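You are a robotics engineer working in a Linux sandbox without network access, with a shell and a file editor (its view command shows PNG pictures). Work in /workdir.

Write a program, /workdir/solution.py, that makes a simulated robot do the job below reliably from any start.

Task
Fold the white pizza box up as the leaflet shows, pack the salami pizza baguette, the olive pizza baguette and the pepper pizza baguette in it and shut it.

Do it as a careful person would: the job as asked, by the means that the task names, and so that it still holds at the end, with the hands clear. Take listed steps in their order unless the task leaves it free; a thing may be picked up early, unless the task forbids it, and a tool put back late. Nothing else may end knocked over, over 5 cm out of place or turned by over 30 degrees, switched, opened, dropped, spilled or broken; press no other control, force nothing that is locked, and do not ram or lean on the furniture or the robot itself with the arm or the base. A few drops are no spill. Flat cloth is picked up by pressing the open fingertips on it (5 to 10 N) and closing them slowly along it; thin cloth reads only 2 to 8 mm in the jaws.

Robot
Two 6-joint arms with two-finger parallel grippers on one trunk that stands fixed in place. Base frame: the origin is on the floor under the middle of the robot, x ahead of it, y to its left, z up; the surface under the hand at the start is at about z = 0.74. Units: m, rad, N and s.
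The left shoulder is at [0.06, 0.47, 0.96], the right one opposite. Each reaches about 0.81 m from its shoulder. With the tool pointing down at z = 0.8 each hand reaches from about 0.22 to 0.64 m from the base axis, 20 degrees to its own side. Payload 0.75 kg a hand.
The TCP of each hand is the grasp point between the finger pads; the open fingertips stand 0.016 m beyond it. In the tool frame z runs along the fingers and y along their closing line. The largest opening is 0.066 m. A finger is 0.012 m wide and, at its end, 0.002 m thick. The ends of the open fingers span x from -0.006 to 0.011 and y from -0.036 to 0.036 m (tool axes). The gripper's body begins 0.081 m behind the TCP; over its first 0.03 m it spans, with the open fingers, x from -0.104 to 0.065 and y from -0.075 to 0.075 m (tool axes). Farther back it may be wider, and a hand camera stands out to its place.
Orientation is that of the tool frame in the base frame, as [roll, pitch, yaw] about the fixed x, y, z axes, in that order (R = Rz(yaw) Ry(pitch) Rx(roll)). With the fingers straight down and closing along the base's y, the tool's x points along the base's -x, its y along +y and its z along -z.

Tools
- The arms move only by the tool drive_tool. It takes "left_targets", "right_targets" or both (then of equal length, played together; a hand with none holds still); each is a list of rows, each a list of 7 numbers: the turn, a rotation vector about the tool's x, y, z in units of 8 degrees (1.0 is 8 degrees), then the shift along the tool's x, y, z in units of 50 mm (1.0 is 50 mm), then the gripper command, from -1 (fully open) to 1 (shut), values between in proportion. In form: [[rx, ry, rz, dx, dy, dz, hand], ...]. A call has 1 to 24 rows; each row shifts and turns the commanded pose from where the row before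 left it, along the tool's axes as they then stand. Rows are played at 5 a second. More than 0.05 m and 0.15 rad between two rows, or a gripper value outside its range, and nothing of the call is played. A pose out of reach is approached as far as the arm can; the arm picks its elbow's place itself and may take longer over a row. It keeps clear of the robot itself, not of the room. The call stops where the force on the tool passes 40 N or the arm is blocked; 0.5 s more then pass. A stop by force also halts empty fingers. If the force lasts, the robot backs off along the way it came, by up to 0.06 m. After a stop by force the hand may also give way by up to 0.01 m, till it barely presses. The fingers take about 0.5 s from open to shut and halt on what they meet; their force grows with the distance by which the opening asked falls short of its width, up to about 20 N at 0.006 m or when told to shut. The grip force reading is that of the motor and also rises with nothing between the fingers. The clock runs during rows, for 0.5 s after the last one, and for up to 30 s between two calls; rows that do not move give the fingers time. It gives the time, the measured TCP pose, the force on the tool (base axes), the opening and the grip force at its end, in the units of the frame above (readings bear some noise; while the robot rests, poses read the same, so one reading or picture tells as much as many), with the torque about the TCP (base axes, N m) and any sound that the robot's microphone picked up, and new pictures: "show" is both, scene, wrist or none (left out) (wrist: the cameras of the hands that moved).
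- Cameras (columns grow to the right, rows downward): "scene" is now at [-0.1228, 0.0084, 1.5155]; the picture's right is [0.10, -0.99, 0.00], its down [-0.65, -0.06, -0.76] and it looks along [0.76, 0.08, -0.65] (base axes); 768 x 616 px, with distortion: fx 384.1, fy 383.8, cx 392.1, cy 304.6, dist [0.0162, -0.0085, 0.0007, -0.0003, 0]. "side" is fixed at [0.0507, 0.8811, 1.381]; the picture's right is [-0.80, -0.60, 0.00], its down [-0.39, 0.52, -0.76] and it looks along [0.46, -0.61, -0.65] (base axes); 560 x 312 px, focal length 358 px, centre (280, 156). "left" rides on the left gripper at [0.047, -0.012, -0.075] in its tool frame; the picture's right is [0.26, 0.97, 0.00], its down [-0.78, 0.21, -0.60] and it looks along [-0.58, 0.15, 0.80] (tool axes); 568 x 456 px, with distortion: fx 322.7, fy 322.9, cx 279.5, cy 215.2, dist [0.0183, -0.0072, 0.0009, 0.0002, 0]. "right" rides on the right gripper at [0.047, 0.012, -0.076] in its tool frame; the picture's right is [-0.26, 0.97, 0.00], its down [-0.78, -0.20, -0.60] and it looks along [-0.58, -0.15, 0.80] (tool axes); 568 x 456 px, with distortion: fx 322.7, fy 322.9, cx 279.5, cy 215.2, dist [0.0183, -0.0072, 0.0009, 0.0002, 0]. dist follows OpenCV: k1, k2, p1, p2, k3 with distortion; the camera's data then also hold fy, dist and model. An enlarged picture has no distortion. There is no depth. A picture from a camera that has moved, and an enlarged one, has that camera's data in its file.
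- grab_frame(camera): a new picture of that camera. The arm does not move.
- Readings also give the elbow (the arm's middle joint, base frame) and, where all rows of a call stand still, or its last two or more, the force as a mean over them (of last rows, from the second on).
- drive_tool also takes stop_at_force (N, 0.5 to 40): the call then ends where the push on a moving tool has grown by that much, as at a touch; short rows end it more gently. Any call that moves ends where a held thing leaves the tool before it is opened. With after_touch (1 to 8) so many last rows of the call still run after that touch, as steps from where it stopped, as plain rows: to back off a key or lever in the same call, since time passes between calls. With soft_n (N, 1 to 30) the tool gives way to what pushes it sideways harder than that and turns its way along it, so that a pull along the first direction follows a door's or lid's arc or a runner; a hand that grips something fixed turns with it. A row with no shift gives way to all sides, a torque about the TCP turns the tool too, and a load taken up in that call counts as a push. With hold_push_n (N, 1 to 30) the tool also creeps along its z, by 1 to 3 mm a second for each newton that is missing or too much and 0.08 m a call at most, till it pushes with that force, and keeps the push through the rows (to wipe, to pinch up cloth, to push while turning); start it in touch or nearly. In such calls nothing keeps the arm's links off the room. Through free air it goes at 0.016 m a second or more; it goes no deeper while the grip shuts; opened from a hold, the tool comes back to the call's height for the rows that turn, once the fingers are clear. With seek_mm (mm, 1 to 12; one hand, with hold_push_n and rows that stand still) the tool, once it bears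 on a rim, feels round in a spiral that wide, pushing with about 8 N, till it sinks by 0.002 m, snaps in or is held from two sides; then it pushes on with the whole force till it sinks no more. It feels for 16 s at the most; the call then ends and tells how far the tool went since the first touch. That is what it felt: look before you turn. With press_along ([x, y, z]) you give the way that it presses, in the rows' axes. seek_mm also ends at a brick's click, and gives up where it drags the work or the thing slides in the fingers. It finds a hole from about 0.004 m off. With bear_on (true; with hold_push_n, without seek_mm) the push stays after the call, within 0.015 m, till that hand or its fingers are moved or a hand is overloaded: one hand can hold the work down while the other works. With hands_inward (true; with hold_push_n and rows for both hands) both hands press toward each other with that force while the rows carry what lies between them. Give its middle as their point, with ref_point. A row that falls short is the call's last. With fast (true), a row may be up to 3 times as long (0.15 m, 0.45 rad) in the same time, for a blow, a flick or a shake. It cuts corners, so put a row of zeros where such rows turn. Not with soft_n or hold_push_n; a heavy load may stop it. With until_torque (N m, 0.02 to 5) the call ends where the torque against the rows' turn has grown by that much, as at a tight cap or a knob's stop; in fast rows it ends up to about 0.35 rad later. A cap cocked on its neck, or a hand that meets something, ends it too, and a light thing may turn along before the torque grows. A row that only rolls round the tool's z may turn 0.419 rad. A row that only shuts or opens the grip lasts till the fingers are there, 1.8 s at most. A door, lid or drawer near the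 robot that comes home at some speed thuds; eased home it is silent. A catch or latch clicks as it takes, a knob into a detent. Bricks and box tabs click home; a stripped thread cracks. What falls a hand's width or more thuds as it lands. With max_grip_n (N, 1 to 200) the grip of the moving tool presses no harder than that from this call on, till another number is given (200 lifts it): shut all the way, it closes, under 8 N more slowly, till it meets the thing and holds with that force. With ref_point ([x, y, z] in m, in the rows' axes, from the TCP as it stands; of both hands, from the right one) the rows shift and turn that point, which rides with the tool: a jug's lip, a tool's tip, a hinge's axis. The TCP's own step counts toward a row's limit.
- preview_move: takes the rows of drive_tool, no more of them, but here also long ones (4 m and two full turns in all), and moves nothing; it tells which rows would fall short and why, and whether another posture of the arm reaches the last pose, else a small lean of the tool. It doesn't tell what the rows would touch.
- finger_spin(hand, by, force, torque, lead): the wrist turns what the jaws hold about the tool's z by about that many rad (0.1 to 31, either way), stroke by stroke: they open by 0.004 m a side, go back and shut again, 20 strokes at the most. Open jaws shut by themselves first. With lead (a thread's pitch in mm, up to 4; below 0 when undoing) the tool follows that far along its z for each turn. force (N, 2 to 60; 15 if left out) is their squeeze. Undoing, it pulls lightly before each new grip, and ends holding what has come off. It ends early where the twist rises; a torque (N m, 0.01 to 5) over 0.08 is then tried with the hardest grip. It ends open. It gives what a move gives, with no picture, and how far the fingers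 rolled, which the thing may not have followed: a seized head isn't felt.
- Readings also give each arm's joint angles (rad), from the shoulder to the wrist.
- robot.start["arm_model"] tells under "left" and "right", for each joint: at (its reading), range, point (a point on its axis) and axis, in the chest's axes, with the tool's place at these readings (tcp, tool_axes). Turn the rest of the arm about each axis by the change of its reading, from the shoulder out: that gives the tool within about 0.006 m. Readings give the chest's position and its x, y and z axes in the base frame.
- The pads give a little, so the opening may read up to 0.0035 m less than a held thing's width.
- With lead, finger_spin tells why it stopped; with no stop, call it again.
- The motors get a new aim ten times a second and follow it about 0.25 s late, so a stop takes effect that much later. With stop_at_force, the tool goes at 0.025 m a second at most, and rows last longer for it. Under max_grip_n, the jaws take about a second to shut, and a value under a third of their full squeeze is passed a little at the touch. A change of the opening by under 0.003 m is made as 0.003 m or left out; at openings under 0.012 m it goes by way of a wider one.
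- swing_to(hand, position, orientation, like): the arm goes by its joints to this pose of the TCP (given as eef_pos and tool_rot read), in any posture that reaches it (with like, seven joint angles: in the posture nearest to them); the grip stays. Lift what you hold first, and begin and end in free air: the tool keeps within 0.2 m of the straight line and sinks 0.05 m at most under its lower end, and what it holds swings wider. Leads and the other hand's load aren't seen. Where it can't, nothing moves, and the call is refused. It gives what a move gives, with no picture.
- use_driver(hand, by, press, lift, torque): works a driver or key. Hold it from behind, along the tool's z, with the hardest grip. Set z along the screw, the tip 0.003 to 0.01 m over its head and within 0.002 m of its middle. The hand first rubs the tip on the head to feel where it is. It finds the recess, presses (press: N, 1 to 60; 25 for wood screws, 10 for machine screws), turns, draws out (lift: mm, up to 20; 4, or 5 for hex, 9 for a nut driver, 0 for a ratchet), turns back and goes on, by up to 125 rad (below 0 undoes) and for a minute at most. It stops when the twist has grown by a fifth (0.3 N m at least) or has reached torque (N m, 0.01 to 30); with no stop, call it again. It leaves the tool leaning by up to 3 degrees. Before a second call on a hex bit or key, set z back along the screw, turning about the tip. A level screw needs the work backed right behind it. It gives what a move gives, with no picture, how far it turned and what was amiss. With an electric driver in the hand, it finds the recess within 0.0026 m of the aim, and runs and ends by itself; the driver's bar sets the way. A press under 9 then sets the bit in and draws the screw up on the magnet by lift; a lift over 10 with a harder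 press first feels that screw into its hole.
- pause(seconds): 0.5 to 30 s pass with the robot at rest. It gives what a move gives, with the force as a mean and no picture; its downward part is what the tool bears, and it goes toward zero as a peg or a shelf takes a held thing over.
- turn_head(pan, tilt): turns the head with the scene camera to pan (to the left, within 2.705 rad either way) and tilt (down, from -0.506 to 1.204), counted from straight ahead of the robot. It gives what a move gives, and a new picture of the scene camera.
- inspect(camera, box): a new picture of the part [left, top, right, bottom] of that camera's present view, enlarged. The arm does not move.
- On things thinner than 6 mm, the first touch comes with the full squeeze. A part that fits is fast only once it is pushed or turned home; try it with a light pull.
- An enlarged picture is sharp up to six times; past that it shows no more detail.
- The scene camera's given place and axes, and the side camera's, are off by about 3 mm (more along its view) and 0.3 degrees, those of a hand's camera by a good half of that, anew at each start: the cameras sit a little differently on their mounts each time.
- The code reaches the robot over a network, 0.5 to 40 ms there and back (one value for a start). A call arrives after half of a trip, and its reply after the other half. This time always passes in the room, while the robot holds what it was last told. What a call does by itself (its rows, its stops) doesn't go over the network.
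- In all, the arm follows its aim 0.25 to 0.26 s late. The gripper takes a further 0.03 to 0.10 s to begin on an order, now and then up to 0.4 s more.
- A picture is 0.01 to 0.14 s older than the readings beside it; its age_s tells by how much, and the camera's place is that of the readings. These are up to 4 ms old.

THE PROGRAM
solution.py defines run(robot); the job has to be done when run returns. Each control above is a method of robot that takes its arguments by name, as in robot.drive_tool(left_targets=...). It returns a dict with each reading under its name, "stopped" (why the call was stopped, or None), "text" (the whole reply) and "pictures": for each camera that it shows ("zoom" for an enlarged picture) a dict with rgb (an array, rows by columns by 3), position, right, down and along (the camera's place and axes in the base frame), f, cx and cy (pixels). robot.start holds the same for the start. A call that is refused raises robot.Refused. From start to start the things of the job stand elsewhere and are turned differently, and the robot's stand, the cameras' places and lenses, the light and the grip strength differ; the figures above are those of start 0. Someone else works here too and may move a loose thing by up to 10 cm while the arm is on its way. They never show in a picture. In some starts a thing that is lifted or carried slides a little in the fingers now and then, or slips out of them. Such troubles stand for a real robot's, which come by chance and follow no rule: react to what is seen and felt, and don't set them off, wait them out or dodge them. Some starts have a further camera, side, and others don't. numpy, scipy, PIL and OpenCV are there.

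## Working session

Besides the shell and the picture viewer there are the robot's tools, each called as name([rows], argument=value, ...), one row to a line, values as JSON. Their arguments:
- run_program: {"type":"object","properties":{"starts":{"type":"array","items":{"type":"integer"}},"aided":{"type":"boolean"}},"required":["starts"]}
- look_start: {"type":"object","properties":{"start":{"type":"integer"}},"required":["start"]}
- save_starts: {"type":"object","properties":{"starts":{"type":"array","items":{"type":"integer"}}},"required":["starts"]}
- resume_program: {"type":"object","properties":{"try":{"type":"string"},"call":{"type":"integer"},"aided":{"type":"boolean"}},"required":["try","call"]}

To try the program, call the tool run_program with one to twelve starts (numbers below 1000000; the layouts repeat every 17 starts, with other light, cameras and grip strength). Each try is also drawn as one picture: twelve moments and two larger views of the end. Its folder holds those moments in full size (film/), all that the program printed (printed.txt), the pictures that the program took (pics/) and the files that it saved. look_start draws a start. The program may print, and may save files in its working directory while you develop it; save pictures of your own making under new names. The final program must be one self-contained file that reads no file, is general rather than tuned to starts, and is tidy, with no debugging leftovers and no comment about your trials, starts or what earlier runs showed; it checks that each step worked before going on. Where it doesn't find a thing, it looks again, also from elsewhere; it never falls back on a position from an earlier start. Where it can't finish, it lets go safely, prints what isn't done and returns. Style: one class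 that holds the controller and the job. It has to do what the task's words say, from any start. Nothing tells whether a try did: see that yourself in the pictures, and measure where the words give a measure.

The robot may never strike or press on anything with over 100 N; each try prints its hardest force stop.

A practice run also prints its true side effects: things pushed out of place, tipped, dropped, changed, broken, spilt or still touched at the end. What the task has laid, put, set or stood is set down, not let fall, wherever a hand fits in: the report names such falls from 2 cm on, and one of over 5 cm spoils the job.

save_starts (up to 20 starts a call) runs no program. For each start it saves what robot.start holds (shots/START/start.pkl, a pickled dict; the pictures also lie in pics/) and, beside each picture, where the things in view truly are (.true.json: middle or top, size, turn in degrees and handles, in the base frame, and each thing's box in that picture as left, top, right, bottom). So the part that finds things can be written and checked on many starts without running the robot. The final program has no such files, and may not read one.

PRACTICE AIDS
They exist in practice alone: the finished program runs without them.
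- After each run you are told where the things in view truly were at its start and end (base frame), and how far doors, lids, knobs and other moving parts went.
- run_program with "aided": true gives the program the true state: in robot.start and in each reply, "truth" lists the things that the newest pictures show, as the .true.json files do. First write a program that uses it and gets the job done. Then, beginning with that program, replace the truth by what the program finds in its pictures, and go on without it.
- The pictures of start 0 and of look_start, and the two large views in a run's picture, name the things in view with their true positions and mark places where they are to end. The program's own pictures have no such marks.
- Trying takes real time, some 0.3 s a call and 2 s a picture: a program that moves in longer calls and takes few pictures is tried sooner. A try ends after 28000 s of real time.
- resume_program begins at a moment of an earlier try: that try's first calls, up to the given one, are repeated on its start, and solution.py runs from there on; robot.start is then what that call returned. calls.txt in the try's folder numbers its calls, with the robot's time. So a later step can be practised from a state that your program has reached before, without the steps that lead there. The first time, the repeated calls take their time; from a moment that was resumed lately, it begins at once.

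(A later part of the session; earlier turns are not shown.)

run_program(starts=[170,171,172,173,174,175,176,177,178,179,180,181], aided=true)

```text
start 170: the program ran to its end; ended at 1546 s after 580 calls; force stops 1, the hardest at 45 N; side effects: none; picture: runs/086_start170/film.png
truly, at the start (base frame, m): white pizza box middle [0.511, 0.233, 0.741], turned 8.0 degrees; salami pizza baguette middle [0.472, -0.099, 0.754], turned -87.0 degrees; white pizza box inside top [0.51, 0.234, 0.743], turned 8.0 degrees; olive pizza baguette middle [0.552, -0.1, 0.754], turned -89.0 degrees; pepper pizza baguette middle [0.632, -0.102, 0.754], turned -91.0 degrees; white pizza box left side middle [0.381, 0.215, 0.741], turned to 0.0 degrees (shut 90.0, open 0.0); white pizza box left back ear middle [0.363, 0.344, 0.741], turned to 0.0 degrees (shut 90.0, open 0.0); white pizza box left front ear middle [0.399, 0.083, 0.741], turned to -0.0 degrees (shut 90.0, open 0.0); baking tray middle [0.552, -0.1, 0.746], turned -89.0 degrees; white pizza box back wall middle [0.493, 0.363, 0.741], turned to -0.0 degrees (shut 90.0, open 0.0); white pizza box left lid wing middle [0.355, 0.474, 0.741], turned to 0.0 degrees (shut 90.0, open 0.0); white pizza box front wall middle [0.529, 0.103, 0.741], turned to -0.0 degrees (shut 90.0, open 0.0); white pizza box inner wall middle [0.536, 0.048, 0.741], turned to 0.0 degrees (shut 90.0, open 0.0); white pizza box wall top middle [0.532, 0.075, 0.741], turned to -0.0 degrees (shut 90.0, open 0.0); white pizza box lid middle [0.475, 0.487, 0.741], turned to 0.0 degrees (shut 90.0, open 0.0); blue t-shirt middle [0.54, -0.395, 0.779], its own corners (two of the hem, then the upper outer ends) [[0.459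, -0.39, 0.746], [0.535, -0.372, 0.745], [0.556, -0.493, 0.745], [0.479, -0.322, 0.747]], the middle of its top edge [0.632, -0.448, 0.746], 17% lying open
truly, at the end (base frame, m): white pizza box middle [0.462, 0.14, 0.741], turned 7.0 degrees; salami pizza baguette middle [0.472, -0.099, 0.754], turned -87.0 degrees; white pizza box inside top [0.462, 0.141, 0.743], turned 7.0 degrees; olive pizza baguette middle [0.552, -0.1, 0.754], turned -89.0 degrees; pepper pizza baguette middle [0.632, -0.102, 0.754], turned -91.0 degrees; white pizza box lid flap middle [0.43, 0.399, 0.939], turned to 84.0 degrees (shut 90.0, open 0.0); white pizza box left lid wing middle [0.335, 0.325, 0.86], turned to 85.7 degrees (shut 90.0, open 0.0); white pizza box lid middle [0.436, 0.351, 0.845], turned to 21.4 degrees (shut 90.0, open 0.0); white pizza box right lid wing middle [0.54, 0.35, 0.86], turned to 86.2 degrees (shut 90.0, open 0.0); blue t-shirt middle [0.54, -0.395, 0.779], its own corners (two of the hem, then the upper outer ends) [[0.459, -0.39, 0.746], [0.535, -0.372, 0.745], [0.556, -0.493, 0.745], [0.479, -0.322, 0.747]], the middle of its top edge [0.632, -0.448, 0.746], 17% lying open; white tub middle [0.531, -0.405, 0.777], turned -90.0 degrees; green shorts middle [0.527, 0.867, 0.777], its own corners (two of the hem, then the upper outer ends) [[0.475, 0.876, 0.745], [0.48, 0.759, 0.745], [0.588, 0.744, 0.747], [0.615, 0.894, 0.747]], the middle of its top edge [0.543, 0.789, 0.745], 18% lying open
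truly, parts that move: white pizza box left side turns from 90 (shut) to 0 (open) degrees: 0 at the start, 0 to 141.1 on the way, 91.6 at the end; white pizza box left back ear turns from 90 (shut) to 0 (open) degrees: 0 at the start, -11.2 to 150.6 on the way, 88.6 at the end; white pizza box left front ear turns from 90 (shut) to 0 (open) degrees: -0 at the start, -10.9 to 151 on the way, 89.6 at the end; white pizza box back wall turns from 90 (shut) to 0 (open) degrees: -0 at the start, -0.3 to 75.9 on the way, 30 at the end; white pizza box left lid wing turns from 90 (shut) to 0 (open) degrees: 0 at the start, -4.8 to 143.9 on the way, 85.7 at the end; white pizza box front wall turns from 90 (shut) to 0 (open) degrees: -0 at the start, -0.2 to 90.6 on the way, 89.4 at the end; white pizza box inner wall turns from 90 (shut) to 0 (open) degrees: 0 at the start, 0 to 109.6 on the way, 88.6 at the end; white pizza box wall top turns from 90 (shut) to 0 (open) degrees: -0 at the start, -0.2 to 94.5 on the way, 90.6 at the end
Trying to pack the salami baguette: the arm was stopped: stopped in row 1 (left hand): the force on the tool passed its limit at 45 N (the readings are from after the stop); the commanded pose is now the measured one.
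Trying to pack the salami baguette: the left hand doesn't hold the card.
Trying to pack the salami baguette: the left hand doesn't hold the card.
Trying to pack the salami baguette: the left hand doesn't hold the card.
Trying to pack the salami baguette: the left hand doesn't hold the card.
Trying to pack the salami baguette: the left hand doesn't hold the card.
Stopped: could not pack the salami baguette. Not done: pack the salami baguette, pack the olive baguette, pack the pepper baguette, put the tray back, shut the lid.

start 171: the program ran to its end; ended at 1594 s after 664 calls; force stops 0; side effects: none; picture: runs/086_start171/film.png
truly, at the start (base frame, m): white pizza box middle [0.499, 0.318, 0.741], turned 11.0 degrees; salami pizza baguette middle [0.351, -0.031, 0.754], turned -88.0 degrees; white pizza box inside top [0.499, 0.32, 0.743], turned 11.0 degrees; olive pizza baguette middle [0.431, -0.033, 0.754], turned -90.0 degrees; pepper pizza baguette middle [0.511, -0.035, 0.754], turned -92.0 degrees; white pizza box left side middle [0.37, 0.294, 0.741], turned to 0.0 degrees (shut 90.0, open 0.0); white pizza box left back ear middle [0.346, 0.422, 0.741], turned to 0.0 degrees (shut 90.0, open 0.0); white pizza box back wall middle [0.474, 0.447, 0.741], turned to -0.0 degrees (shut 90.0, open 0.0); white pizza box left front ear middle [0.396, 0.164, 0.741], turned to -0.0 degrees (shut 90.0, open 0.0); white pizza box front wall middle [0.524, 0.189, 0.741], turned to -0.0 degrees (shut 90.0, open 0.0); white pizza box wall top middle [0.529, 0.162, 0.741], turned to -0.0 degrees (shut 90.0, open 0.0); white pizza box right side middle [0.628, 0.343, 0.741], turned to 0.0 degrees (shut 90.0, open 0.0); white pizza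 box inner wall middle [0.535, 0.135, 0.741], turned to 0.0 degrees (shut 90.0, open 0.0); white pizza box left lid wing middle [0.331, 0.551, 0.741], turned to 0.0 degrees (shut 90.0, open 0.0); white pizza box right back ear middle [0.603, 0.472, 0.741], turned to 0.0 degrees (shut 90.0, open 0.0); white pizza box lid middle [0.451, 0.571, 0.741], turned to 0.0 degrees (shut 90.0, open 0.0)
truly, at the end (base frame, m): white pizza box middle [0.419, 0.201, 0.741], turned -1.0 degrees; salami pizza baguette middle [0.48, 0.196, 0.753], turned -96.0 degrees; white pizza box inside top [0.419, 0.202, 0.743], turned -1.0 degrees; olive pizza baguette middle [0.351, 0.21, 0.753], turned -86.0 degrees; pepper pizza baguette middle [0.414, 0.205, 0.753], turned -89.0 degrees; white pizza box left back ear middle [0.341, 0.303, 0.766], turned to 93.2 degrees (shut 90.0, open 0.0); white pizza box back wall middle [0.42, 0.307, 0.766], turned to 90.4 degrees (shut 90.0, open 0.0)
truly, parts that move: white pizza box left side turns from 90 (shut) to 0 (open) degrees: 0 at the start, 0 to 141.4 on the way, 89.5 at the end; white pizza box left back ear turns from 90 (shut) to 0 (open) degrees: 0 at the start, -11.9 to 150 on the way, 93.2 at the end; white pizza box back wall turns from 90 (shut) to 0 (open) degrees: -0 at the start, -0.9 to 90.6 on the way, 90.4 at the end; white pizza box left front ear turns from 90 (shut) to 0 (open) degrees: -0 at the start, -11.6 to 156.4 on the way, 89.6 at the end; white pizza box front wall turns from 90 (shut) to 0 (open) degrees: -0 at the start, -0.7 to 90.6 on the way, 89.4 at the end; white pizza box wall top turns from 90 (shut) to 0 (open) degrees: -0 at the start, -0.2 to 97.2 on the way, 84.6 at the end; white pizza box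 right side turns from 90 (shut) to 0 (open) degrees: 0 at the start, 0 to 144.1 on the way, 89.5 at the end; white pizza box inner wall turns from 90 (shut) to 0 (open) degrees: 0 at the start, 0 to 109.8 on the way, 94.5 at the end
Trying to pack the olive baguette: the held thing left the tool.
The box is folded, packed and shut.

start 172: the program ran to its end; ended at 1482 s after 601 calls; force stops 0; side effects: baking tray was pushed out of place; pepper pizza baguette was let fall 5 cm into its place; picture: runs/086_start172/film.png
truly, at the start (base frame, m): white pizza box middle [0.461, 0.281, 0.741], turned -3.0 degrees; salami pizza baguette middle [0.536, -0.107, 0.754], turned 87.0 degrees; white pizza box inside top [0.461, 0.283, 0.743], turned -3.0 degrees; olive pizza baguette middle [0.456, -0.097, 0.754], turned 85.0 degrees; pepper pizza baguette middle [0.377, -0.086, 0.754], turned 83.0 degrees; white pizza box left side middle [0.33, 0.287, 0.741], turned to 0.0 degrees (shut 90.0, open 0.0); white pizza box back wall middle [0.467, 0.412, 0.741], turned to 0.0 degrees (shut 90.0, open 0.0); white pizza box left back ear middle [0.336, 0.418, 0.741], turned to 0.0 degrees (shut 90.0, open 0.0); white pizza box front wall middle [0.455, 0.15, 0.741], turned to -0.0 degrees (shut 90.0, open 0.0); white pizza box right side middle [0.592, 0.275, 0.741], turned to 0.0 degrees (shut 90.0, open 0.0); white pizza box left front ear middle [0.324, 0.155, 0.741], turned to -0.0 degrees (shut 90.0, open 0.0); white pizza box right back ear middle [0.598, 0.406, 0.741], turned to 0.0 degrees (shut 90.0, open 0.0); baking tray middle [0.456, -0.097, 0.746], turned 85.0 degrees; white pizza box wall top middle [0.454, 0.122, 0.741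], turned to -0.0 degrees (shut 90.0, open 0.0); white pizza box lid middle [0.472, 0.538, 0.741], turned to 0.0 degrees (shut 90.0, open 0.0); white pizza box left lid wing middle [0.351, 0.547, 0.741], turned to 0.0 degrees (shut 90.0, open 0.0)
truly, at the end (base frame, m): white pizza box middle [0.378, 0.214, 0.741], turned 4.0 degrees; salami pizza baguette middle [0.44, 0.22, 0.753], turned 95.0 degrees; white pizza box inside top [0.378, 0.216, 0.743], turned 4.0 degrees; olive pizza baguette middle [0.313, 0.211, 0.753], turned 94.0 degrees; pepper pizza baguette middle [0.357, 0.155, 0.775], turned 39.0 degrees; white pizza box lid flap middle [0.361, 0.468, 0.944], turned to 84.3 degrees (shut 90.0, open 0.0); white pizza box lid middle [0.364, 0.423, 0.848], turned to 22.7 degrees (shut 90.0, open 0.0); white pizza box left lid wing middle [0.262, 0.402, 0.863], turned to 85.6 degrees (shut 90.0, open 0.0); white pizza box right lid wing middle [0.469, 0.416, 0.863], turned to 84.7 degrees (shut 90.0, open 0.0); blue t-shirt middle [0.49, -0.395, 0.779], its own corners (two of the hem, then the upper outer ends) [[0.409, -0.39, 0.746], [0.485, -0.372, 0.745], [0.506, -0.493, 0.745], [0.429, -0.322, 0.747]], the middle of its top edge [0.582, -0.448, 0.746], 17% lying open; white tub middle [0.481, -0.405, 0.777], turned -90.0 degrees; white pizza box back wall middle [0.37, 0.342, 0.754], turned to 30.9 degrees (shut 90.0, open 0.0); white pizza box left back ear middle [0.293, 0.313, 0.765], turned to 88.5 degrees (shut 90.0, open 0.0); green shorts middle [0.477, 0.867, 0.777], its own corners (two of the hem, then the upper outer ends) [[0.425, 0.876, 0.745], [0.43, 0.759, 0.745], [0.538, 0.744, 0.747], [0.565, 0.894, 0.747]], the middle of its top edge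 [0.493, 0.789, 0.745], 18% lying open; red tub middle [0.476, 0.858, 0.777], turned -90.0 degrees; white pizza box right back ear middle [0.45, 0.324, 0.766], turned to 88.2 degrees (shut 90.0, open 0.0)
truly, parts that move: white pizza box left side turns from 90 (shut) to 0 (open) degrees: 0 at the start, 0 to 142.1 on the way, 91.2 at the end; white pizza box back wall turns from 90 (shut) to 0 (open) degrees: 0 at the start, -2.7 to 75.8 on the way, 30.9 at the end; white pizza box left back ear turns from 90 (shut) to 0 (open) degrees: 0 at the start, -13.4 to 149.8 on the way, 88.5 at the end; white pizza box front wall turns from 90 (shut) to 0 (open) degrees: -0 at the start, -0.1 to 90.7 on the way, 89.4 at the end; white pizza box right side turns from 90 (shut) to 0 (open) degrees: 0 at the start, 0 to 143.8 on the way, 89.2 at the end; white pizza box left front ear turns from 90 (shut) to 0 (open) degrees: -0 at the start, -13.1 to 155.2 on the way, 89.6 at the end; white pizza box right back ear turns from 90 (shut) to 0 (open) degrees: 0 at the start, -18.5 to 151.5 on the way, 88.2 at the end; white pizza box wall top turns from 90 (shut) to 0 (open) degrees: -0 at the start, -0.2 to 97.3 on the way, 90.7 at the end
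Trying to pack the pepper baguette: the held thing left the tool.
Trying to pack the pepper baguette: the pepper baguette is not to be seen.
Trying to pack the pepper baguette: the pepper baguette is not to be seen.
Trying to pack the pepper baguette: the pepper baguette is not to be seen.
Trying to pack the pepper baguette: the pepper baguette is not to be seen.
Trying to pack the pepper baguette: the pepper baguette is not to be seen.
Stopped: could not pack the pepper baguette. Not done: pack the pepper baguette, put the tray back, shut the lid.

start 173: the program ran to its end; ended at 1680 s after 725 calls; force stops 0; side effects: baguette olive broken; picture: runs/086_start173/film.png
truly, at the start (base frame, m): white pizza box middle [0.459, 0.186, 0.741], turned -13.0 degrees; salami pizza baguette middle [0.436, -0.161, 0.754], turned -95.0 degrees; white pizza box inside top [0.459, 0.187, 0.743], turned -13.0 degrees; olive pizza baguette middle [0.515, -0.174, 0.754], turned -97.0 degrees; pepper pizza baguette middle [0.594, -0.187, 0.754], turned -99.0 degrees; white pizza box left front ear middle [0.302, 0.085, 0.741], turned to -0.0 degrees (shut 90.0, open 0.0); white pizza box front wall middle [0.43, 0.058, 0.741], turned to -0.0 degrees (shut 90.0, open 0.0); white pizza box wall top middle [0.424, 0.03, 0.741], turned to -0.0 degrees (shut 90.0, open 0.0); white pizza box left side middle [0.331, 0.214, 0.741], turned to 0.0 degrees (shut 90.0, open 0.0); white pizza box inner wall middle [0.418, 0.004, 0.741], turned to 0.0 degrees (shut 90.0, open 0.0); baking tray middle [0.515, -0.174, 0.746], turned -97.0 degrees; blue t-shirt middle [0.49, -0.445, 0.779], its own corners (two of the hem, then the upper outer ends) [[0.409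, -0.44, 0.746], [0.485, -0.422, 0.745], [0.506, -0.543, 0.745], [0.429, -0.372, 0.747]], the middle of its top edge [0.582, -0.498, 0.746], 17% lying open; white tub middle [0.481, -0.455, 0.777], turned -90.0 degrees; white pizza box right front ear middle [0.558, 0.028, 0.741], turned to -0.0 degrees (shut 90.0, open 0.0); white pizza box left back ear middle [0.36, 0.342, 0.741], turned to 0.0 degrees (shut 90.0, open 0.0); white pizza box right side middle [0.587, 0.157, 0.741], turned to 0.0 degrees (shut 90.0, open 0.0)
truly, at the end (base frame, m): white pizza box middle [0.419, 0.143, 0.741], turned -2.0 degrees; salami pizza baguette middle [0.481, 0.142, 0.753], turned 84.0 degrees; white pizza box inside top [0.419, 0.145, 0.743], turned -2.0 degrees; olive pizza baguette middle [0.36, 0.135, 0.75], turned -88.0 degrees; pepper pizza baguette middle [0.419, 0.145, 0.753], turned -91.0 degrees; blue t-shirt middle [0.49, -0.445, 0.779], its own corners (two of the hem, then the upper outer ends) [[0.409, -0.44, 0.746], [0.485, -0.422, 0.745], [0.506, -0.543, 0.745], [0.429, -0.372, 0.747]], the middle of its top edge [0.582, -0.498, 0.746], 17% lying open; white tub middle [0.481, -0.455, 0.777], turned -90.0 degrees; green shorts middle [0.477, 0.817, 0.777], its own corners (two of the hem, then the upper outer ends) [[0.425, 0.826, 0.745], [0.43, 0.709, 0.745], [0.538, 0.694, 0.747], [0.565, 0.844, 0.747]], the middle of its top edge [0.493, 0.739, 0.745], 18% lying open; red tub middle [0.476, 0.808, 0.777], turned -90.0 degrees
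truly, parts that move: white pizza box left front ear turns from 90 (shut) to 0 (open) degrees: -0 at the start, -13 to 140.7 on the way, 89.6 at the end; white pizza box front wall turns from 90 (shut) to 0 (open) degrees: -0 at the start, -0.3 to 90.6 on the way, 89.4 at the end; white pizza box wall top turns from 90 (shut) to 0 (open) degrees: -0 at the start, -0.1 to 97.4 on the way, 84.9 at the end; white pizza box left side turns from 90 (shut) to 0 (open) degrees: 0 at the start, 0 to 142 on the way, 89.4 at the end; white pizza box inner wall turns from 90 (shut) to 0 (open) degrees: 0 at the start, 0 to 110 on the way, 94.2 at the end; white pizza box right front ear turns from 90 (shut) to 0 (open) degrees: -0 at the start, -16.6 to 134.1 on the way, 89.6 at the end; white pizza box left back ear turns from 90 (shut) to 0 (open) degrees: 0 at the start, -13.3 to 149.7 on the way, 91.8 at the end; white pizza box right side turns from 90 (shut) to 0 (open) degrees: 0 at the start, 0 to 143.3 on the way, 89.4 at the end
Trying to pack the salami baguette: the held thing left the tool.
The box is folded, packed and shut.

start 174: the program ran to its end; ended at 1652 s after 690 calls; force stops 0; side effects: none; picture: runs/086_start174/film.png
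truly, at the start (base frame, m): white pizza box middle [0.505, 0.224, 0.741], turned -8.0 degrees; salami pizza baguette middle [0.416, -0.107, 0.754], turned -87.0 degrees; white pizza box inside top [0.505, 0.225, 0.743], turned -8.0 degrees; olive pizza baguette middle [0.496, -0.108, 0.754], turned -89.0 degrees; pepper pizza baguette middle [0.576, -0.11, 0.754], turned -91.0 degrees; baking tray middle [0.496, -0.108, 0.746], turned -89.0 degrees; white pizza box left front ear middle [0.356, 0.112, 0.741], turned to -0.0 degrees (shut 90.0, open 0.0); white pizza box inner wall middle [0.477, 0.039, 0.741], turned to 0.0 degrees (shut 90.0, open 0.0); white pizza box left side middle [0.375, 0.243, 0.741], turned to 0.0 degrees (shut 90.0, open 0.0); white pizza box wall top middle [0.481, 0.066, 0.741], turned to -0.0 degrees (shut 90.0, open 0.0); white pizza box front wall middle [0.485, 0.094, 0.741], turned to -0.0 degrees (shut 90.0, open 0.0); white pizza box left back ear middle [0.394, 0.372, 0.741], turned to 0.0 degrees (shut 90.0, open 0.0); blue t-shirt middle [0.49, -0.395, 0.779], its own corners (two of the hem, then the upper outer ends) [[0.409, -0.39, 0.746], [0.485, -0.372, 0.745], [0.506, -0.493, 0.745], [0.429, -0.322, 0.747]], the middle of its top edge [0.582, -0.448, 0.746], 17% lying open; white pizza box right front ear middle [0.615, 0.073, 0.741], turned to -0.0 degrees (shut 90.0, open 0.0); white tub middle [0.481, -0.405, 0.777], turned -90.0 degrees; white pizza box back wall middle [0.524, 0.354, 0.741], turned to -0.0 degrees (shut 90.0, open 0.0)
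truly, at the end (base frame, m): white pizza box middle [0.42, 0.171, 0.741], turned -1.0 degrees; salami pizza baguette middle [0.481, 0.166, 0.753], turned -96.0 degrees; white pizza box inside top [0.42, 0.172, 0.743], turned -1.0 degrees; olive pizza baguette middle [0.359, 0.163, 0.753], turned -85.0 degrees; pepper pizza baguette middle [0.419, 0.172, 0.753], turned -90.0 degrees; blue t-shirt middle [0.49, -0.395, 0.779], its own corners (two of the hem, then the upper outer ends) [[0.409, -0.39, 0.746], [0.485, -0.372, 0.745], [0.506, -0.493, 0.745], [0.429, -0.322, 0.747]], the middle of its top edge [0.582, -0.448, 0.746], 17% lying open; white tub middle [0.481, -0.405, 0.777], turned -90.0 degrees; green shorts middle [0.477, 0.867, 0.777], its own corners (two of the hem, then the upper outer ends) [[0.425, 0.876, 0.745], [0.43, 0.759, 0.745], [0.538, 0.744, 0.747], [0.565, 0.894, 0.747]], the middle of its top edge [0.493, 0.789, 0.745], 18% lying open; red tub middle [0.476, 0.858, 0.777], turned -90.0 degrees; white pizza box left back ear middle [0.342, 0.274, 0.766], turned to 92.6 degrees (shut 90.0, open 0.0)
truly, parts that move: white pizza box left front ear turns from 90 (shut) to 0 (open) degrees: -0 at the start, -11.3 to 148.7 on the way, 89.6 at the end; white pizza box inner wall turns from 90 (shut) to 0 (open) degrees: 0 at the start, 0 to 109.8 on the way, 91.8 at the end; white pizza box left side turns from 90 (shut) to 0 (open) degrees: 0 at the start, 0 to 141.3 on the way, 89.4 at the end; white pizza box wall top turns from 90 (shut) to 0 (open) degrees: -0 at the start, -0.1 to 97.4 on the way, 87.3 at the end; white pizza box front wall turns from 90 (shut) to 0 (open) degrees: -0 at the start, -0.1 to 90.7 on the way, 89.4 at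 the end; white pizza box left back ear turns from 90 (shut) to 0 (open) degrees: 0 at the start, -11.6 to 150.4 on the way, 92.6 at the end; white pizza box right front ear turns from 90 (shut) to 0 (open) degrees: -0 at the start, -16.4 to 135.9 on the way, 89.6 at the end; white pizza box back wall turns from 90 (shut) to 0 (open) degrees: -0 at the start, -0.8 to 90.6 on the way, 90.6 at the end
Trying to pack the olive baguette: the held thing left the tool.
Trying to shut the lid: the arm was stopped: out of reach.
The box is folded, packed and shut.

start 175: the program ran to its end; ended at 1642 s after 673 calls; force stops 0; side effects: none; picture: runs/086_start175/film.png
truly, at the start (base frame, m): white pizza box middle [0.474, 0.236, 0.741], turned -10.0 degrees; salami pizza baguette middle [0.466, -0.117, 0.754], turned -88.0 degrees; white pizza box inside top [0.475, 0.238, 0.743], turned -10.0 degrees; olive pizza baguette middle [0.546, -0.12, 0.754], turned -90.0 degrees; pepper pizza baguette middle [0.626, -0.123, 0.754], turned -92.0 degrees; baking tray middle [0.546, -0.12, 0.746], turned -90.0 degrees; white pizza box left side middle [0.345, 0.259, 0.741], turned to 0.0 degrees (shut 90.0, open 0.0); white pizza box inner wall middle [0.442, 0.052, 0.741], turned to 0.0 degrees (shut 90.0, open 0.0); white pizza box left back ear middle [0.368, 0.388, 0.741], turned to 0.0 degrees (shut 90.0, open 0.0); white pizza box left front ear middle [0.322, 0.128, 0.741], turned to -0.0 degrees (shut 90.0, open 0.0); white pizza box wall top middle [0.447, 0.079, 0.741], turned to -0.0 degrees (shut 90.0, open 0.0); white pizza box back wall middle [0.497, 0.365, 0.741], turned to -0.0 degrees (shut 90.0, open 0.0); white pizza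 box front wall middle [0.451, 0.107, 0.741], turned to -0.0 degrees (shut 90.0, open 0.0); blue t-shirt middle [0.49, -0.395, 0.779], its own corners (two of the hem, then the upper outer ends) [[0.409, -0.39, 0.746], [0.485, -0.372, 0.745], [0.507, -0.493, 0.745], [0.429, -0.322, 0.747]], the middle of its top edge [0.582, -0.448, 0.746], 17% lying open; white tub middle [0.481, -0.405, 0.777], turned -90.0 degrees; white pizza box right front ear middle [0.58, 0.083, 0.741], turned to -0.0 degrees (shut 90.0, open 0.0)
truly, at the end (base frame, m): white pizza box middle [0.42, 0.173, 0.741], turned -1.0 degrees; salami pizza baguette middle [0.48, 0.168, 0.753], turned -95.0 degrees; white pizza box inside top [0.42, 0.174, 0.743], turned -1.0 degrees; olive pizza baguette middle [0.355, 0.165, 0.753], turned -84.0 degrees; pepper pizza baguette middle [0.418, 0.163, 0.753], turned -91.0 degrees; blue t-shirt middle [0.49, -0.395, 0.779], its own corners (two of the hem, then the upper outer ends) [[0.409, -0.39, 0.746], [0.485, -0.372, 0.745], [0.507, -0.493, 0.745], [0.429, -0.322, 0.747]], the middle of its top edge [0.582, -0.448, 0.746], 17% lying open; white tub middle [0.481, -0.405, 0.777], turned -90.0 degrees; green shorts middle [0.476, 0.868, 0.777], its own corners (two of the hem, then the upper outer ends) [[0.424, 0.876, 0.745], [0.429, 0.759, 0.745], [0.538, 0.745, 0.747], [0.564, 0.894, 0.747]], the middle of its top edge [0.493, 0.79, 0.745], 18% lying open; red tub middle [0.476, 0.858, 0.777], turned -90.0 degrees; white pizza box left back ear middle [0.343, 0.278, 0.766], turned to 90.5 degrees (shut 90.0, open 0.0)
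truly, parts that move: white pizza box left side turns from 90 (shut) to 0 (open) degrees: 0 at the start, 0 to 141.2 on the way, 89.4 at the end; white pizza box inner wall turns from 90 (shut) to 0 (open) degrees: 0 at the start, 0 to 111.9 on the way, 88.9 at the end; white pizza box left back ear turns from 90 (shut) to 0 (open) degrees: 0 at the start, -11.5 to 150.2 on the way, 90.5 at the end; white pizza box left front ear turns from 90 (shut) to 0 (open) degrees: -0 at the start, -11.2 to 137.5 on the way, 89.6 at the end; white pizza box wall top turns from 90 (shut) to 0 (open) degrees: -0 at the start, -0.2 to 97.2 on the way, 90.3 at the end; white pizza box back wall turns from 90 (shut) to 0 (open) degrees: -0 at the start, -1.4 to 90.5 on the way, 90.3 at the end; white pizza box front wall turns from 90 (shut) to 0 (open) degrees: -0 at the start, -0.3 to 90.6 on the way, 89.4 at the end; white pizza box right front ear turns from 90 (shut) to 0 (open) degrees: -0 at the start, -17.5 to 128 on the way, 89.6 at the end
Trying to pack the pepper baguette: the held thing left the tool.
The box is folded, packed and shut.

start 176: the program ran to its end; ended at 1488 s after 594 calls; force stops 0; side effects: baking tray was pushed out of place; salami pizza baguette was let fall 4 cm into its place; picture: runs/086_start176/film.png
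truly, at the start (base frame, m): white pizza box middle [0.462, 0.227, 0.741], turned 19.0 degrees; salami pizza baguette middle [0.414, -0.111, 0.754], turned -88.0 degrees; white pizza box inside top [0.462, 0.228, 0.743], turned 19.0 degrees; olive pizza baguette middle [0.494, -0.113, 0.754], turned -90.0 degrees; pepper pizza baguette middle [0.574, -0.116, 0.754], turned -92.0 degrees; baking tray middle [0.494, -0.113, 0.746], turned -90.0 degrees; white pizza box left front ear middle [0.38, 0.059, 0.741], turned to 0.0 degrees (shut 90.0, open 0.0); white pizza box back wall middle [0.421, 0.351, 0.741], turned to -0.0 degrees (shut 90.0, open 0.0); white pizza box left side middle [0.338, 0.185, 0.741], turned to 0.0 degrees (shut 90.0, open 0.0); white pizza box left back ear middle [0.297, 0.309, 0.741], turned to 0.0 degrees (shut 90.0, open 0.0); white pizza box right side middle [0.587, 0.268, 0.741], turned to 0.0 degrees (shut 90.0, open 0.0); white pizza box right back ear middle [0.545, 0.392, 0.741], turned to 0.0 degrees (shut 90.0, open 0.0); white pizza box inner wall middle [0.521, 0.05, 0.741], turned to 0.0 degrees (shut 90.0, open 0.0); white pizza box front wall middle [0.504, 0.102, 0.741], turned to -0.0 degrees (shut 90.0, open 0.0); white pizza box wall top middle [0.513, 0.076, 0.741], turned to -0.0 degrees (shut 90.0, open 0.0); white pizza box lid middle [0.38, 0.47, 0.741], turned to -0.0 degrees (shut 90.0, open 0.0)
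truly, at the end (base frame, m): white pizza box middle [0.373, 0.193, 0.741], turned 1.0 degrees; salami pizza baguette middle [0.321, 0.03, 0.778], turned -100.0 degrees; white pizza box inside top [0.373, 0.195, 0.743], turned 1.0 degrees; olive pizza baguette middle [0.368, -0.025, 0.754], turned -93.0 degrees; pepper pizza baguette middle [0.447, -0.031, 0.754], turned -94.0 degrees; white pizza box lid flap middle [0.367, 0.45, 0.943], turned to 84.3 degrees (shut 90.0, open 0.0); white pizza box left lid wing middle [0.266, 0.387, 0.864], turned to 87.4 degrees (shut 90.0, open 0.0); white pizza box lid middle [0.369, 0.403, 0.849], turned to 18.4 degrees (shut 90.0, open 0.0); white pizza box right lid wing middle [0.472, 0.392, 0.864], turned to 85.6 degrees (shut 90.0, open 0.0); blue t-shirt middle [0.49, -0.395, 0.779], its own corners (two of the hem, then the upper outer ends) [[0.409, -0.39, 0.746], [0.485, -0.372, 0.745], [0.506, -0.493, 0.745], [0.429, -0.322, 0.747]], the middle of its top edge [0.582, -0.448, 0.746], 17% lying open; white tub middle [0.481, -0.405, 0.777], turned -90.0 degrees; green shorts middle [0.477, 0.867, 0.777], its own corners (two of the hem, then the upper outer ends) [[0.425, 0.876, 0.745], [0.43, 0.759, 0.745], [0.538, 0.744, 0.747], [0.565, 0.894, 0.747]], the middle of its top edge [0.493, 0.789, 0.745], 18% lying open; red tub middle [0.476, 0.858, 0.777], turned -90.0 degrees; white pizza box back wall middle [0.37, 0.32, 0.755], turned to 33.8 degrees (shut 90.0, open 0.0); white pizza box left back ear middle [0.292, 0.295, 0.766], turned to 88.9 degrees (shut 90.0, open 0.0)
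truly, parts that move: white pizza box left front ear turns from 90 (shut) to 0 (open) degrees: 0 at the start, -13.7 to 146.8 on the way, 89.6 at the end; white pizza box back wall turns from 90 (shut) to 0 (open) degrees: -0 at the start, -1.2 to 82.3 on the way, 33.8 at the end; white pizza box left side turns from 90 (shut) to 0 (open) degrees: 0 at the start, 0 to 142.4 on the way, 90 at the end; white pizza box left back ear turns from 90 (shut) to 0 (open) degrees: 0 at the start, -14 to 151.1 on the way, 88.9 at the end; white pizza box right side turns from 90 (shut) to 0 (open) degrees: 0 at the start, 0 to 143.1 on the way, 89.1 at the end; white pizza box right back ear turns from 90 (shut) to 0 (open) degrees: 0 at the start, -16.6 to 150.9 on the way, 88.7 at the end; white pizza box inner wall turns from 90 (shut) to 0 (open) degrees: 0 at the start, 0 to 108.6 on the way, 90.3 at the end; white pizza box front wall turns from 90 (shut) to 0 (open) degrees: -0 at the start, -1.3 to 90.6 on the way, 89.4 at the end
Trying to pack the salami baguette: the held thing left the tool.
Trying to pack the salami baguette: a baguette has moved.
Trying to pack the salami baguette: a baguette has moved.
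Trying to pack the salami baguette: a baguette has moved.
Trying to pack the salami baguette: a baguette has moved.
Trying to pack the salami baguette: a baguette has moved.
Stopped: could not pack the salami baguette. Not done: pack the salami baguette, pack the olive baguette, pack the pepper baguette, put the tray back, shut the lid.

start 177: the program ran to its end; ended at 1656 s after 680 calls; force stops 1, the hardest at 40 N; side effects: baguette olive was dropped, not set down; olive pizza baguette was let fall 5 cm into its place; picture: runs/086_start177/film.png
truly, at the start (base frame, m): white pizza box middle [0.522, 0.278, 0.741], turned -16.0 degrees; salami pizza baguette middle [0.427, -0.048, 0.754], turned -94.0 degrees; white pizza box inside top [0.522, 0.279, 0.743], turned -16.0 degrees; olive pizza baguette middle [0.507, -0.059, 0.754], turned -96.0 degrees; pepper pizza baguette middle [0.586, -0.07, 0.754], turned -98.0 degrees; white pizza box left front ear middle [0.36, 0.186, 0.741], turned to -0.0 degrees (shut 90.0, open 0.0); white pizza box left side middle [0.396, 0.313, 0.741], turned to 0.0 degrees (shut 90.0, open 0.0); white pizza box wall top middle [0.479, 0.125, 0.741], turned to -0.0 degrees (shut 90.0, open 0.0); white pizza box inner wall middle [0.471, 0.098, 0.741], turned to 0.0 degrees (shut 90.0, open 0.0); white pizza box front wall middle [0.486, 0.151, 0.741], turned to -0.0 degrees (shut 90.0, open 0.0); baking tray middle [0.507, -0.059, 0.746], turned -96.0 degrees; white pizza box left back ear middle [0.431, 0.439, 0.741], turned to 0.0 degrees (shut 90.0, open 0.0); white pizza box right front ear middle [0.612, 0.115, 0.741], turned to -0.0 degrees (shut 90.0, open 0.0)
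truly, at the end (base frame, m): white pizza box middle [0.465, 0.184, 0.741], turned -1.0 degrees; salami pizza baguette middle [0.527, 0.179, 0.753], turned -94.0 degrees; white pizza box inside top [0.465, 0.186, 0.743], turned -1.0 degrees; olive pizza baguette middle [0.403, 0.183, 0.753], turned -85.0 degrees; pepper pizza baguette middle [0.465, 0.18, 0.753], turned -90.0 degrees; white pizza box left back ear middle [0.387, 0.287, 0.766], turned to 92.7 degrees (shut 90.0, open 0.0); blue t-shirt middle [0.54, -0.345, 0.779], its own corners (two of the hem, then the upper outer ends) [[0.459, -0.34, 0.746], [0.535, -0.322, 0.745], [0.556, -0.443, 0.745], [0.479, -0.272, 0.747]], the middle of its top edge [0.632, -0.398, 0.746], 17% lying open
truly, parts that move: white pizza box left front ear turns from 90 (shut) to 0 (open) degrees: -0 at the start, -10.5 to 154.5 on the way, 89.6 at the end; white pizza box left side turns from 90 (shut) to 0 (open) degrees: 0 at the start, 0 to 140.9 on the way, 89.3 at the end; white pizza box wall top turns from 90 (shut) to 0 (open) degrees: -0 at the start, -0.1 to 97.5 on the way, 82.2 at the end; white pizza box inner wall turns from 90 (shut) to 0 (open) degrees: 0 at the start, 0 to 109.7 on the way, 96.9 at the end; white pizza box front wall turns from 90 (shut) to 0 (open) degrees: -0 at the start, -0.6 to 90.6 on the way, 89.5 at the end; white pizza box left back ear turns from 90 (shut) to 0 (open) degrees: 0 at the start, -10.8 to 150.5 on the way, 92.7 at the end; white pizza box right front ear turns from 90 (shut) to 0 (open) degrees: -0 at the start, -14.8 to 146.9 on the way, 89.6 at the end; white pizza box left lid wing turns from 90 (shut) to 0 (open) degrees: 0 at the start, 0 to 145 on the way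, 87.8 at the end
Trying to pack the olive baguette: the held thing left the tool.
The box is folded, packed and shut.

start 178: the program ran to its end; ended at 1620 s after 674 calls; force stops 2, the hardest at 54 N; side effects: baguette pepper broken; baking tray was pushed out of place; pepper pizza baguette was let fall 3 cm into its place; picture: runs/086_start178/film.png
truly, at the start (base frame, m): white pizza box middle [0.473, 0.233, 0.741], turned 12.0 degrees; salami pizza baguette middle [0.404, -0.127, 0.754], turned -86.0 degrees; white pizza box inside top [0.472, 0.235, 0.743], turned 12.0 degrees; olive pizza baguette middle [0.484, -0.128, 0.754], turned -88.0 degrees; pepper pizza baguette middle [0.564, -0.129, 0.754], turned -90.0 degrees; white pizza box left side middle [0.345, 0.206, 0.741], turned to 0.0 degrees (shut 90.0, open 0.0); white pizza box left front ear middle [0.372, 0.076, 0.741], turned to -0.0 degrees (shut 90.0, open 0.0); white pizza box left back ear middle [0.317, 0.334, 0.741], turned to 0.0 degrees (shut 90.0, open 0.0); white pizza box front wall middle [0.5, 0.105, 0.741], turned to -0.0 degrees (shut 90.0, open 0.0); white pizza box wall top middle [0.506, 0.078, 0.741], turned to -0.0 degrees (shut 90.0, open 0.0); white pizza box back wall middle [0.445, 0.362, 0.741], turned to -0.0 degrees (shut 90.0, open 0.0); white pizza box inner wall middle [0.512, 0.051, 0.741], turned to 0.0 degrees (shut 90.0, open 0.0); white pizza box right side middle [0.601, 0.261, 0.741], turned to 0.0 degrees (shut 90.0, open 0.0); white pizza box right front ear middle [0.629, 0.131, 0.741], turned to -0.0 degrees (shut 90.0, open 0.0); baking tray middle [0.484, -0.128, 0.746], turned -88.0 degrees; white pizza box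 left lid wing middle [0.3, 0.463, 0.741], turned to 0.0 degrees (shut 90.0, open 0.0)
truly, at the end (base frame, m): white pizza box middle [0.394, 0.192, 0.741], turned 3.0 degrees; salami pizza baguette middle [0.474, 0.19, 0.753], turned -87.0 degrees; white pizza box inside top [0.394, 0.194, 0.743], turned 3.0 degrees; olive pizza baguette middle [0.331, 0.186, 0.753], turned -82.0 degrees; pepper pizza baguette middle [0.425, 0.174, 0.747], turned -90.0 degrees; white pizza box lid flap middle [0.382, 0.464, 0.933], turned to 84.7 degrees (shut 90.0, open 0.0); white pizza box left lid wing middle [0.282, 0.391, 0.86], turned to 86.7 degrees (shut 90.0, open 0.0); white pizza box lid middle [0.384, 0.408, 0.844], turned to 11.5 degrees (shut 90.0, open 0.0); white pizza box right lid wing middle [0.488, 0.401, 0.86], turned to 85.1 degrees (shut 90.0, open 0.0); blue t-shirt middle [0.49, -0.395, 0.779], its own corners (two of the hem, then the upper outer ends) [[0.409, -0.39, 0.746], [0.485, -0.372, 0.745], [0.506, -0.493, 0.745], [0.429, -0.322, 0.747]], the middle of its top edge [0.582, -0.448, 0.746], 17% lying open; white tub middle [0.481, -0.405, 0.777], turned -90.0 degrees; green shorts middle [0.477, 0.867, 0.777], its own corners (two of the hem, then the upper outer ends) [[0.425, 0.876, 0.745], [0.43, 0.759, 0.745], [0.538, 0.744, 0.747], [0.565, 0.894, 0.747]], the middle of its top edge [0.493, 0.789, 0.745], 18% lying open; white pizza box back wall middle [0.388, 0.319, 0.756], turned to 35.5 degrees (shut 90.0, open 0.0); red tub middle [0.476, 0.858, 0.777], turned -90.0 degrees; white pizza box left back ear middle [0.311, 0.292, 0.766], turned to 89.5 degrees (shut 90.0, open 0.0)
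truly, parts that move: white pizza box left side turns from 90 (shut) to 0 (open) degrees: 0 at the start, 0 to 141.7 on the way, 90.7 at the end; white pizza box left front ear turns from 90 (shut) to 0 (open) degrees: -0 at the start, -12.2 to 149.9 on the way, 89.6 at the end; white pizza box left back ear turns from 90 (shut) to 0 (open) degrees: 0 at the start, -12.5 to 150.1 on the way, 89.5 at the end; white pizza box front wall turns from 90 (shut) to 0 (open) degrees: -0 at the start, -0.4 to 90.6 on the way, 89.4 at the end; white pizza box wall top turns from 90 (shut) to 0 (open) degrees: -0 at the start, -0.1 to 97.4 on the way, 93.7 at the end; white pizza box back wall turns from 90 (shut) to 0 (open) degrees: -0 at the start, -0.8 to 90.5 on the way, 35.5 at the end; white pizza box inner wall turns from 90 (shut) to 0 (open) degrees: 0 at the start, -0.1 to 109.5 on the way, 85.5 at the end; white pizza box right side turns from 90 (shut) to 0 (open) degrees: 0 at the start, 0 to 143.9 on the way, 89.6 at the end
Trying to pack the pepper baguette: the held thing left the tool.
Trying to pack the pepper baguette: the arm was stopped: stopped in row 4 (left hand): the force on the tool passed its limit at 54 N (the readings are from after the stop); the commanded pose is now the measured one.
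Trying to pack the pepper baguette: a baguette has moved.
Trying to pack the pepper baguette: the arm was stopped: stopped in row 4 (left hand): the force on the tool passed its limit at 47 N (the readings are from after the stop); the commanded pose is now the measured one.
Trying to pack the pepper baguette: the baguette isn't in the hand.
Trying to pack the pepper baguette: the baguette isn't in the hand.
Stopped: could not pack the pepper baguette. Not done: pack the pepper baguette, put the tray back, shut the lid.

start 179: the program ran to its end; ended at 1525 s after 609 calls; force stops 0; side effects: baking tray was pushed out of place; olive pizza baguette was let fall 3 cm into its place; picture: runs/086_start179/film.png
truly, at the start (base frame, m): white pizza box middle [0.447, 0.224, 0.741], turned 11.0 degrees; salami pizza baguette middle [0.534, -0.117, 0.754], turned 91.0 degrees; white pizza box inside top [0.446, 0.226, 0.743], turned 11.0 degrees; olive pizza baguette middle [0.454, -0.112, 0.754], turned 89.0 degrees; pepper pizza baguette middle [0.374, -0.108, 0.754], turned 87.0 degrees; baking tray middle [0.454, -0.112, 0.746], turned 89.0 degrees; white pizza box left front ear middle [0.344, 0.069, 0.741], turned to 0.0 degrees (shut 90.0, open 0.0); white pizza box left side middle [0.318, 0.199, 0.741], turned to 0.0 degrees (shut 90.0, open 0.0); white pizza box inner wall middle [0.483, 0.042, 0.741], turned to 0.0 degrees (shut 90.0, open 0.0); white pizza box wall top middle [0.478, 0.068, 0.741], turned to -0.0 degrees (shut 90.0, open 0.0); white pizza box front wall middle [0.472, 0.096, 0.741], turned to -0.0 degrees (shut 90.0, open 0.0); white pizza box left back ear middle [0.293, 0.327, 0.741], turned to 0.0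 degrees (shut 90.0, open 0.0); white pizza box back wall middle [0.421, 0.353, 0.741], turned to -0.0 degrees (shut 90.0, open 0.0); blue t-shirt middle [0.49, -0.395, 0.779], its own corners (two of the hem, then the upper outer ends) [[0.409, -0.39, 0.746], [0.485, -0.372, 0.745], [0.506, -0.493, 0.745], [0.429, -0.322, 0.747]], the middle of its top edge [0.582, -0.448, 0.746], 17% lying open; white pizza box right front ear middle [0.601, 0.12, 0.741], turned to -0.0 degrees (shut 90.0, open 0.0); white tub middle [0.481, -0.405, 0.777], turned -90.0 degrees
truly, at the end (base frame, m): white pizza box middle [0.381, 0.185, 0.741], turned 2.0 degrees; salami pizza baguette middle [0.428, 0.188, 0.753], turned 93.0 degrees; white pizza box inside top [0.381, 0.186, 0.743], turned 2.0 degrees; olive pizza baguette middle [0.35, 0.081, 0.803], turned 89.0 degrees; pepper pizza baguette middle [0.289, -0.028, 0.754], turned 84.0 degrees; white pizza box lid flap middle [0.372, 0.445, 0.942], turned to 84.3 degrees (shut 90.0, open 0.0); white pizza box left lid wing middle [0.272, 0.379, 0.864], turned to 87.3 degrees (shut 90.0, open 0.0); white pizza box lid middle [0.374, 0.395, 0.849], turned to 13.8 degrees (shut 90.0, open 0.0); white pizza box right lid wing middle [0.478, 0.386, 0.864], turned to 84.8 degrees (shut 90.0, open 0.0); blue t-shirt middle [0.49, -0.395, 0.779], its own corners (two of the hem, then the upper outer ends) [[0.409, -0.39, 0.746], [0.485, -0.372, 0.745], [0.506, -0.493, 0.745], [0.429, -0.322, 0.747]], the middle of its top edge [0.582, -0.448, 0.746], 17% lying open; white tub middle [0.481, -0.405, 0.777], turned -90.0 degrees; green shorts middle [0.477, 0.867, 0.777], its own corners (two of the hem, then the upper outer ends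) [[0.425, 0.876, 0.745], [0.43, 0.759, 0.745], [0.538, 0.744, 0.747], [0.565, 0.894, 0.747]], the middle of its top edge [0.493, 0.789, 0.745], 18% lying open; red tub middle [0.476, 0.858, 0.777], turned -90.0 degrees; white pizza box back wall middle [0.377, 0.311, 0.756], turned to 36.7 degrees (shut 90.0, open 0.0); white pizza box left back ear middle [0.298, 0.286, 0.766], turned to 89.5 degrees (shut 90.0, open 0.0)
truly, parts that move: white pizza box left front ear turns from 90 (shut) to 0 (open) degrees: 0 at the start, -14.2 to 145.5 on the way, 89.6 at the end; white pizza box left side turns from 90 (shut) to 0 (open) degrees: 0 at the start, 0 to 142.7 on the way, 89.7 at the end; white pizza box inner wall turns from 90 (shut) to 0 (open) degrees: 0 at the start, 0 to 109.9 on the way, 93.7 at the end; white pizza box wall top turns from 90 (shut) to 0 (open) degrees: -0 at the start, -0.2 to 97.4 on the way, 85.5 at the end; white pizza box front wall turns from 90 (shut) to 0 (open) degrees: -0 at the start, -0.9 to 90.6 on the way, 89.4 at the end; white pizza box left back ear turns from 90 (shut) to 0 (open) degrees: 0 at the start, -14.5 to 150 on the way, 89.5 at the end; white pizza box back wall turns from 90 (shut) to 0 (open) degrees: -0 at the start, -1.4 to 90.5 on the way, 36.7 at the end; white pizza box right front ear turns from 90 (shut) to 0 (open) degrees: -0 at the start, -18 to 130.7 on the way, 89.6 at the end
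Trying to pack the olive baguette: the held thing left the tool.
Trying to pack the olive baguette: a baguette has moved.
Trying to pack the olive baguette: a baguette has moved.
Trying to pack the olive baguette: a baguette has moved.
Trying to pack the olive baguette: a baguette has moved.
Trying to pack the olive baguette: a baguette has moved.
Stopped: could not pack the olive baguette. Not done: pack the olive baguette, pack the pepper baguette, put the tray back, shut the lid.

start 180: the program ran to its end; ended at 1603 s after 679 calls; force stops 0; side effects: none; picture: runs/086_start180/film.png
truly, at the start (base frame, m): white pizza box middle [0.466, 0.331, 0.741], turned -5.0 degrees; salami pizza baguette middle [0.556, -0.006, 0.754], turned 103.0 degrees; white pizza box inside top [0.466, 0.332, 0.743], turned -5.0 degrees; olive pizza baguette middle [0.477, -0.018, 0.754], turned 101.0 degrees; pepper pizza baguette middle [0.398, -0.03, 0.754], turned 99.0 degrees; white pizza box left side middle [0.335, 0.341, 0.741], turned to 0.0 degrees (shut 90.0, open 0.0); white pizza box left back ear middle [0.346, 0.471, 0.741], turned to 0.0 degrees (shut 90.0, open 0.0); white pizza box back wall middle [0.477, 0.461, 0.741], turned to -0.0 degrees (shut 90.0, open 0.0); white pizza box left front ear middle [0.325, 0.209, 0.741], turned to -0.0 degrees (shut 90.0, open 0.0); white pizza box front wall middle [0.456, 0.2, 0.741], turned to -0.0 degrees (shut 90.0, open 0.0); baking tray middle [0.477, -0.018, 0.746], turned 101.0 degrees; white pizza box wall top middle [0.453, 0.172, 0.741], turned to -0.0 degrees (shut 90.0, open 0.0); white pizza box right side middle [0.597, 0.32, 0.741], turned to 0.0 degrees (shut 90.0,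 open 0.0); white pizza box inner wall middle [0.451, 0.145, 0.741], turned to 0.0 degrees (shut 90.0, open 0.0); white pizza box left lid wing middle [0.366, 0.6, 0.741], turned to 0.0 degrees (shut 90.0, open 0.0); white pizza box right back ear middle [0.607, 0.45, 0.741], turned to 0.0 degrees (shut 90.0, open 0.0)
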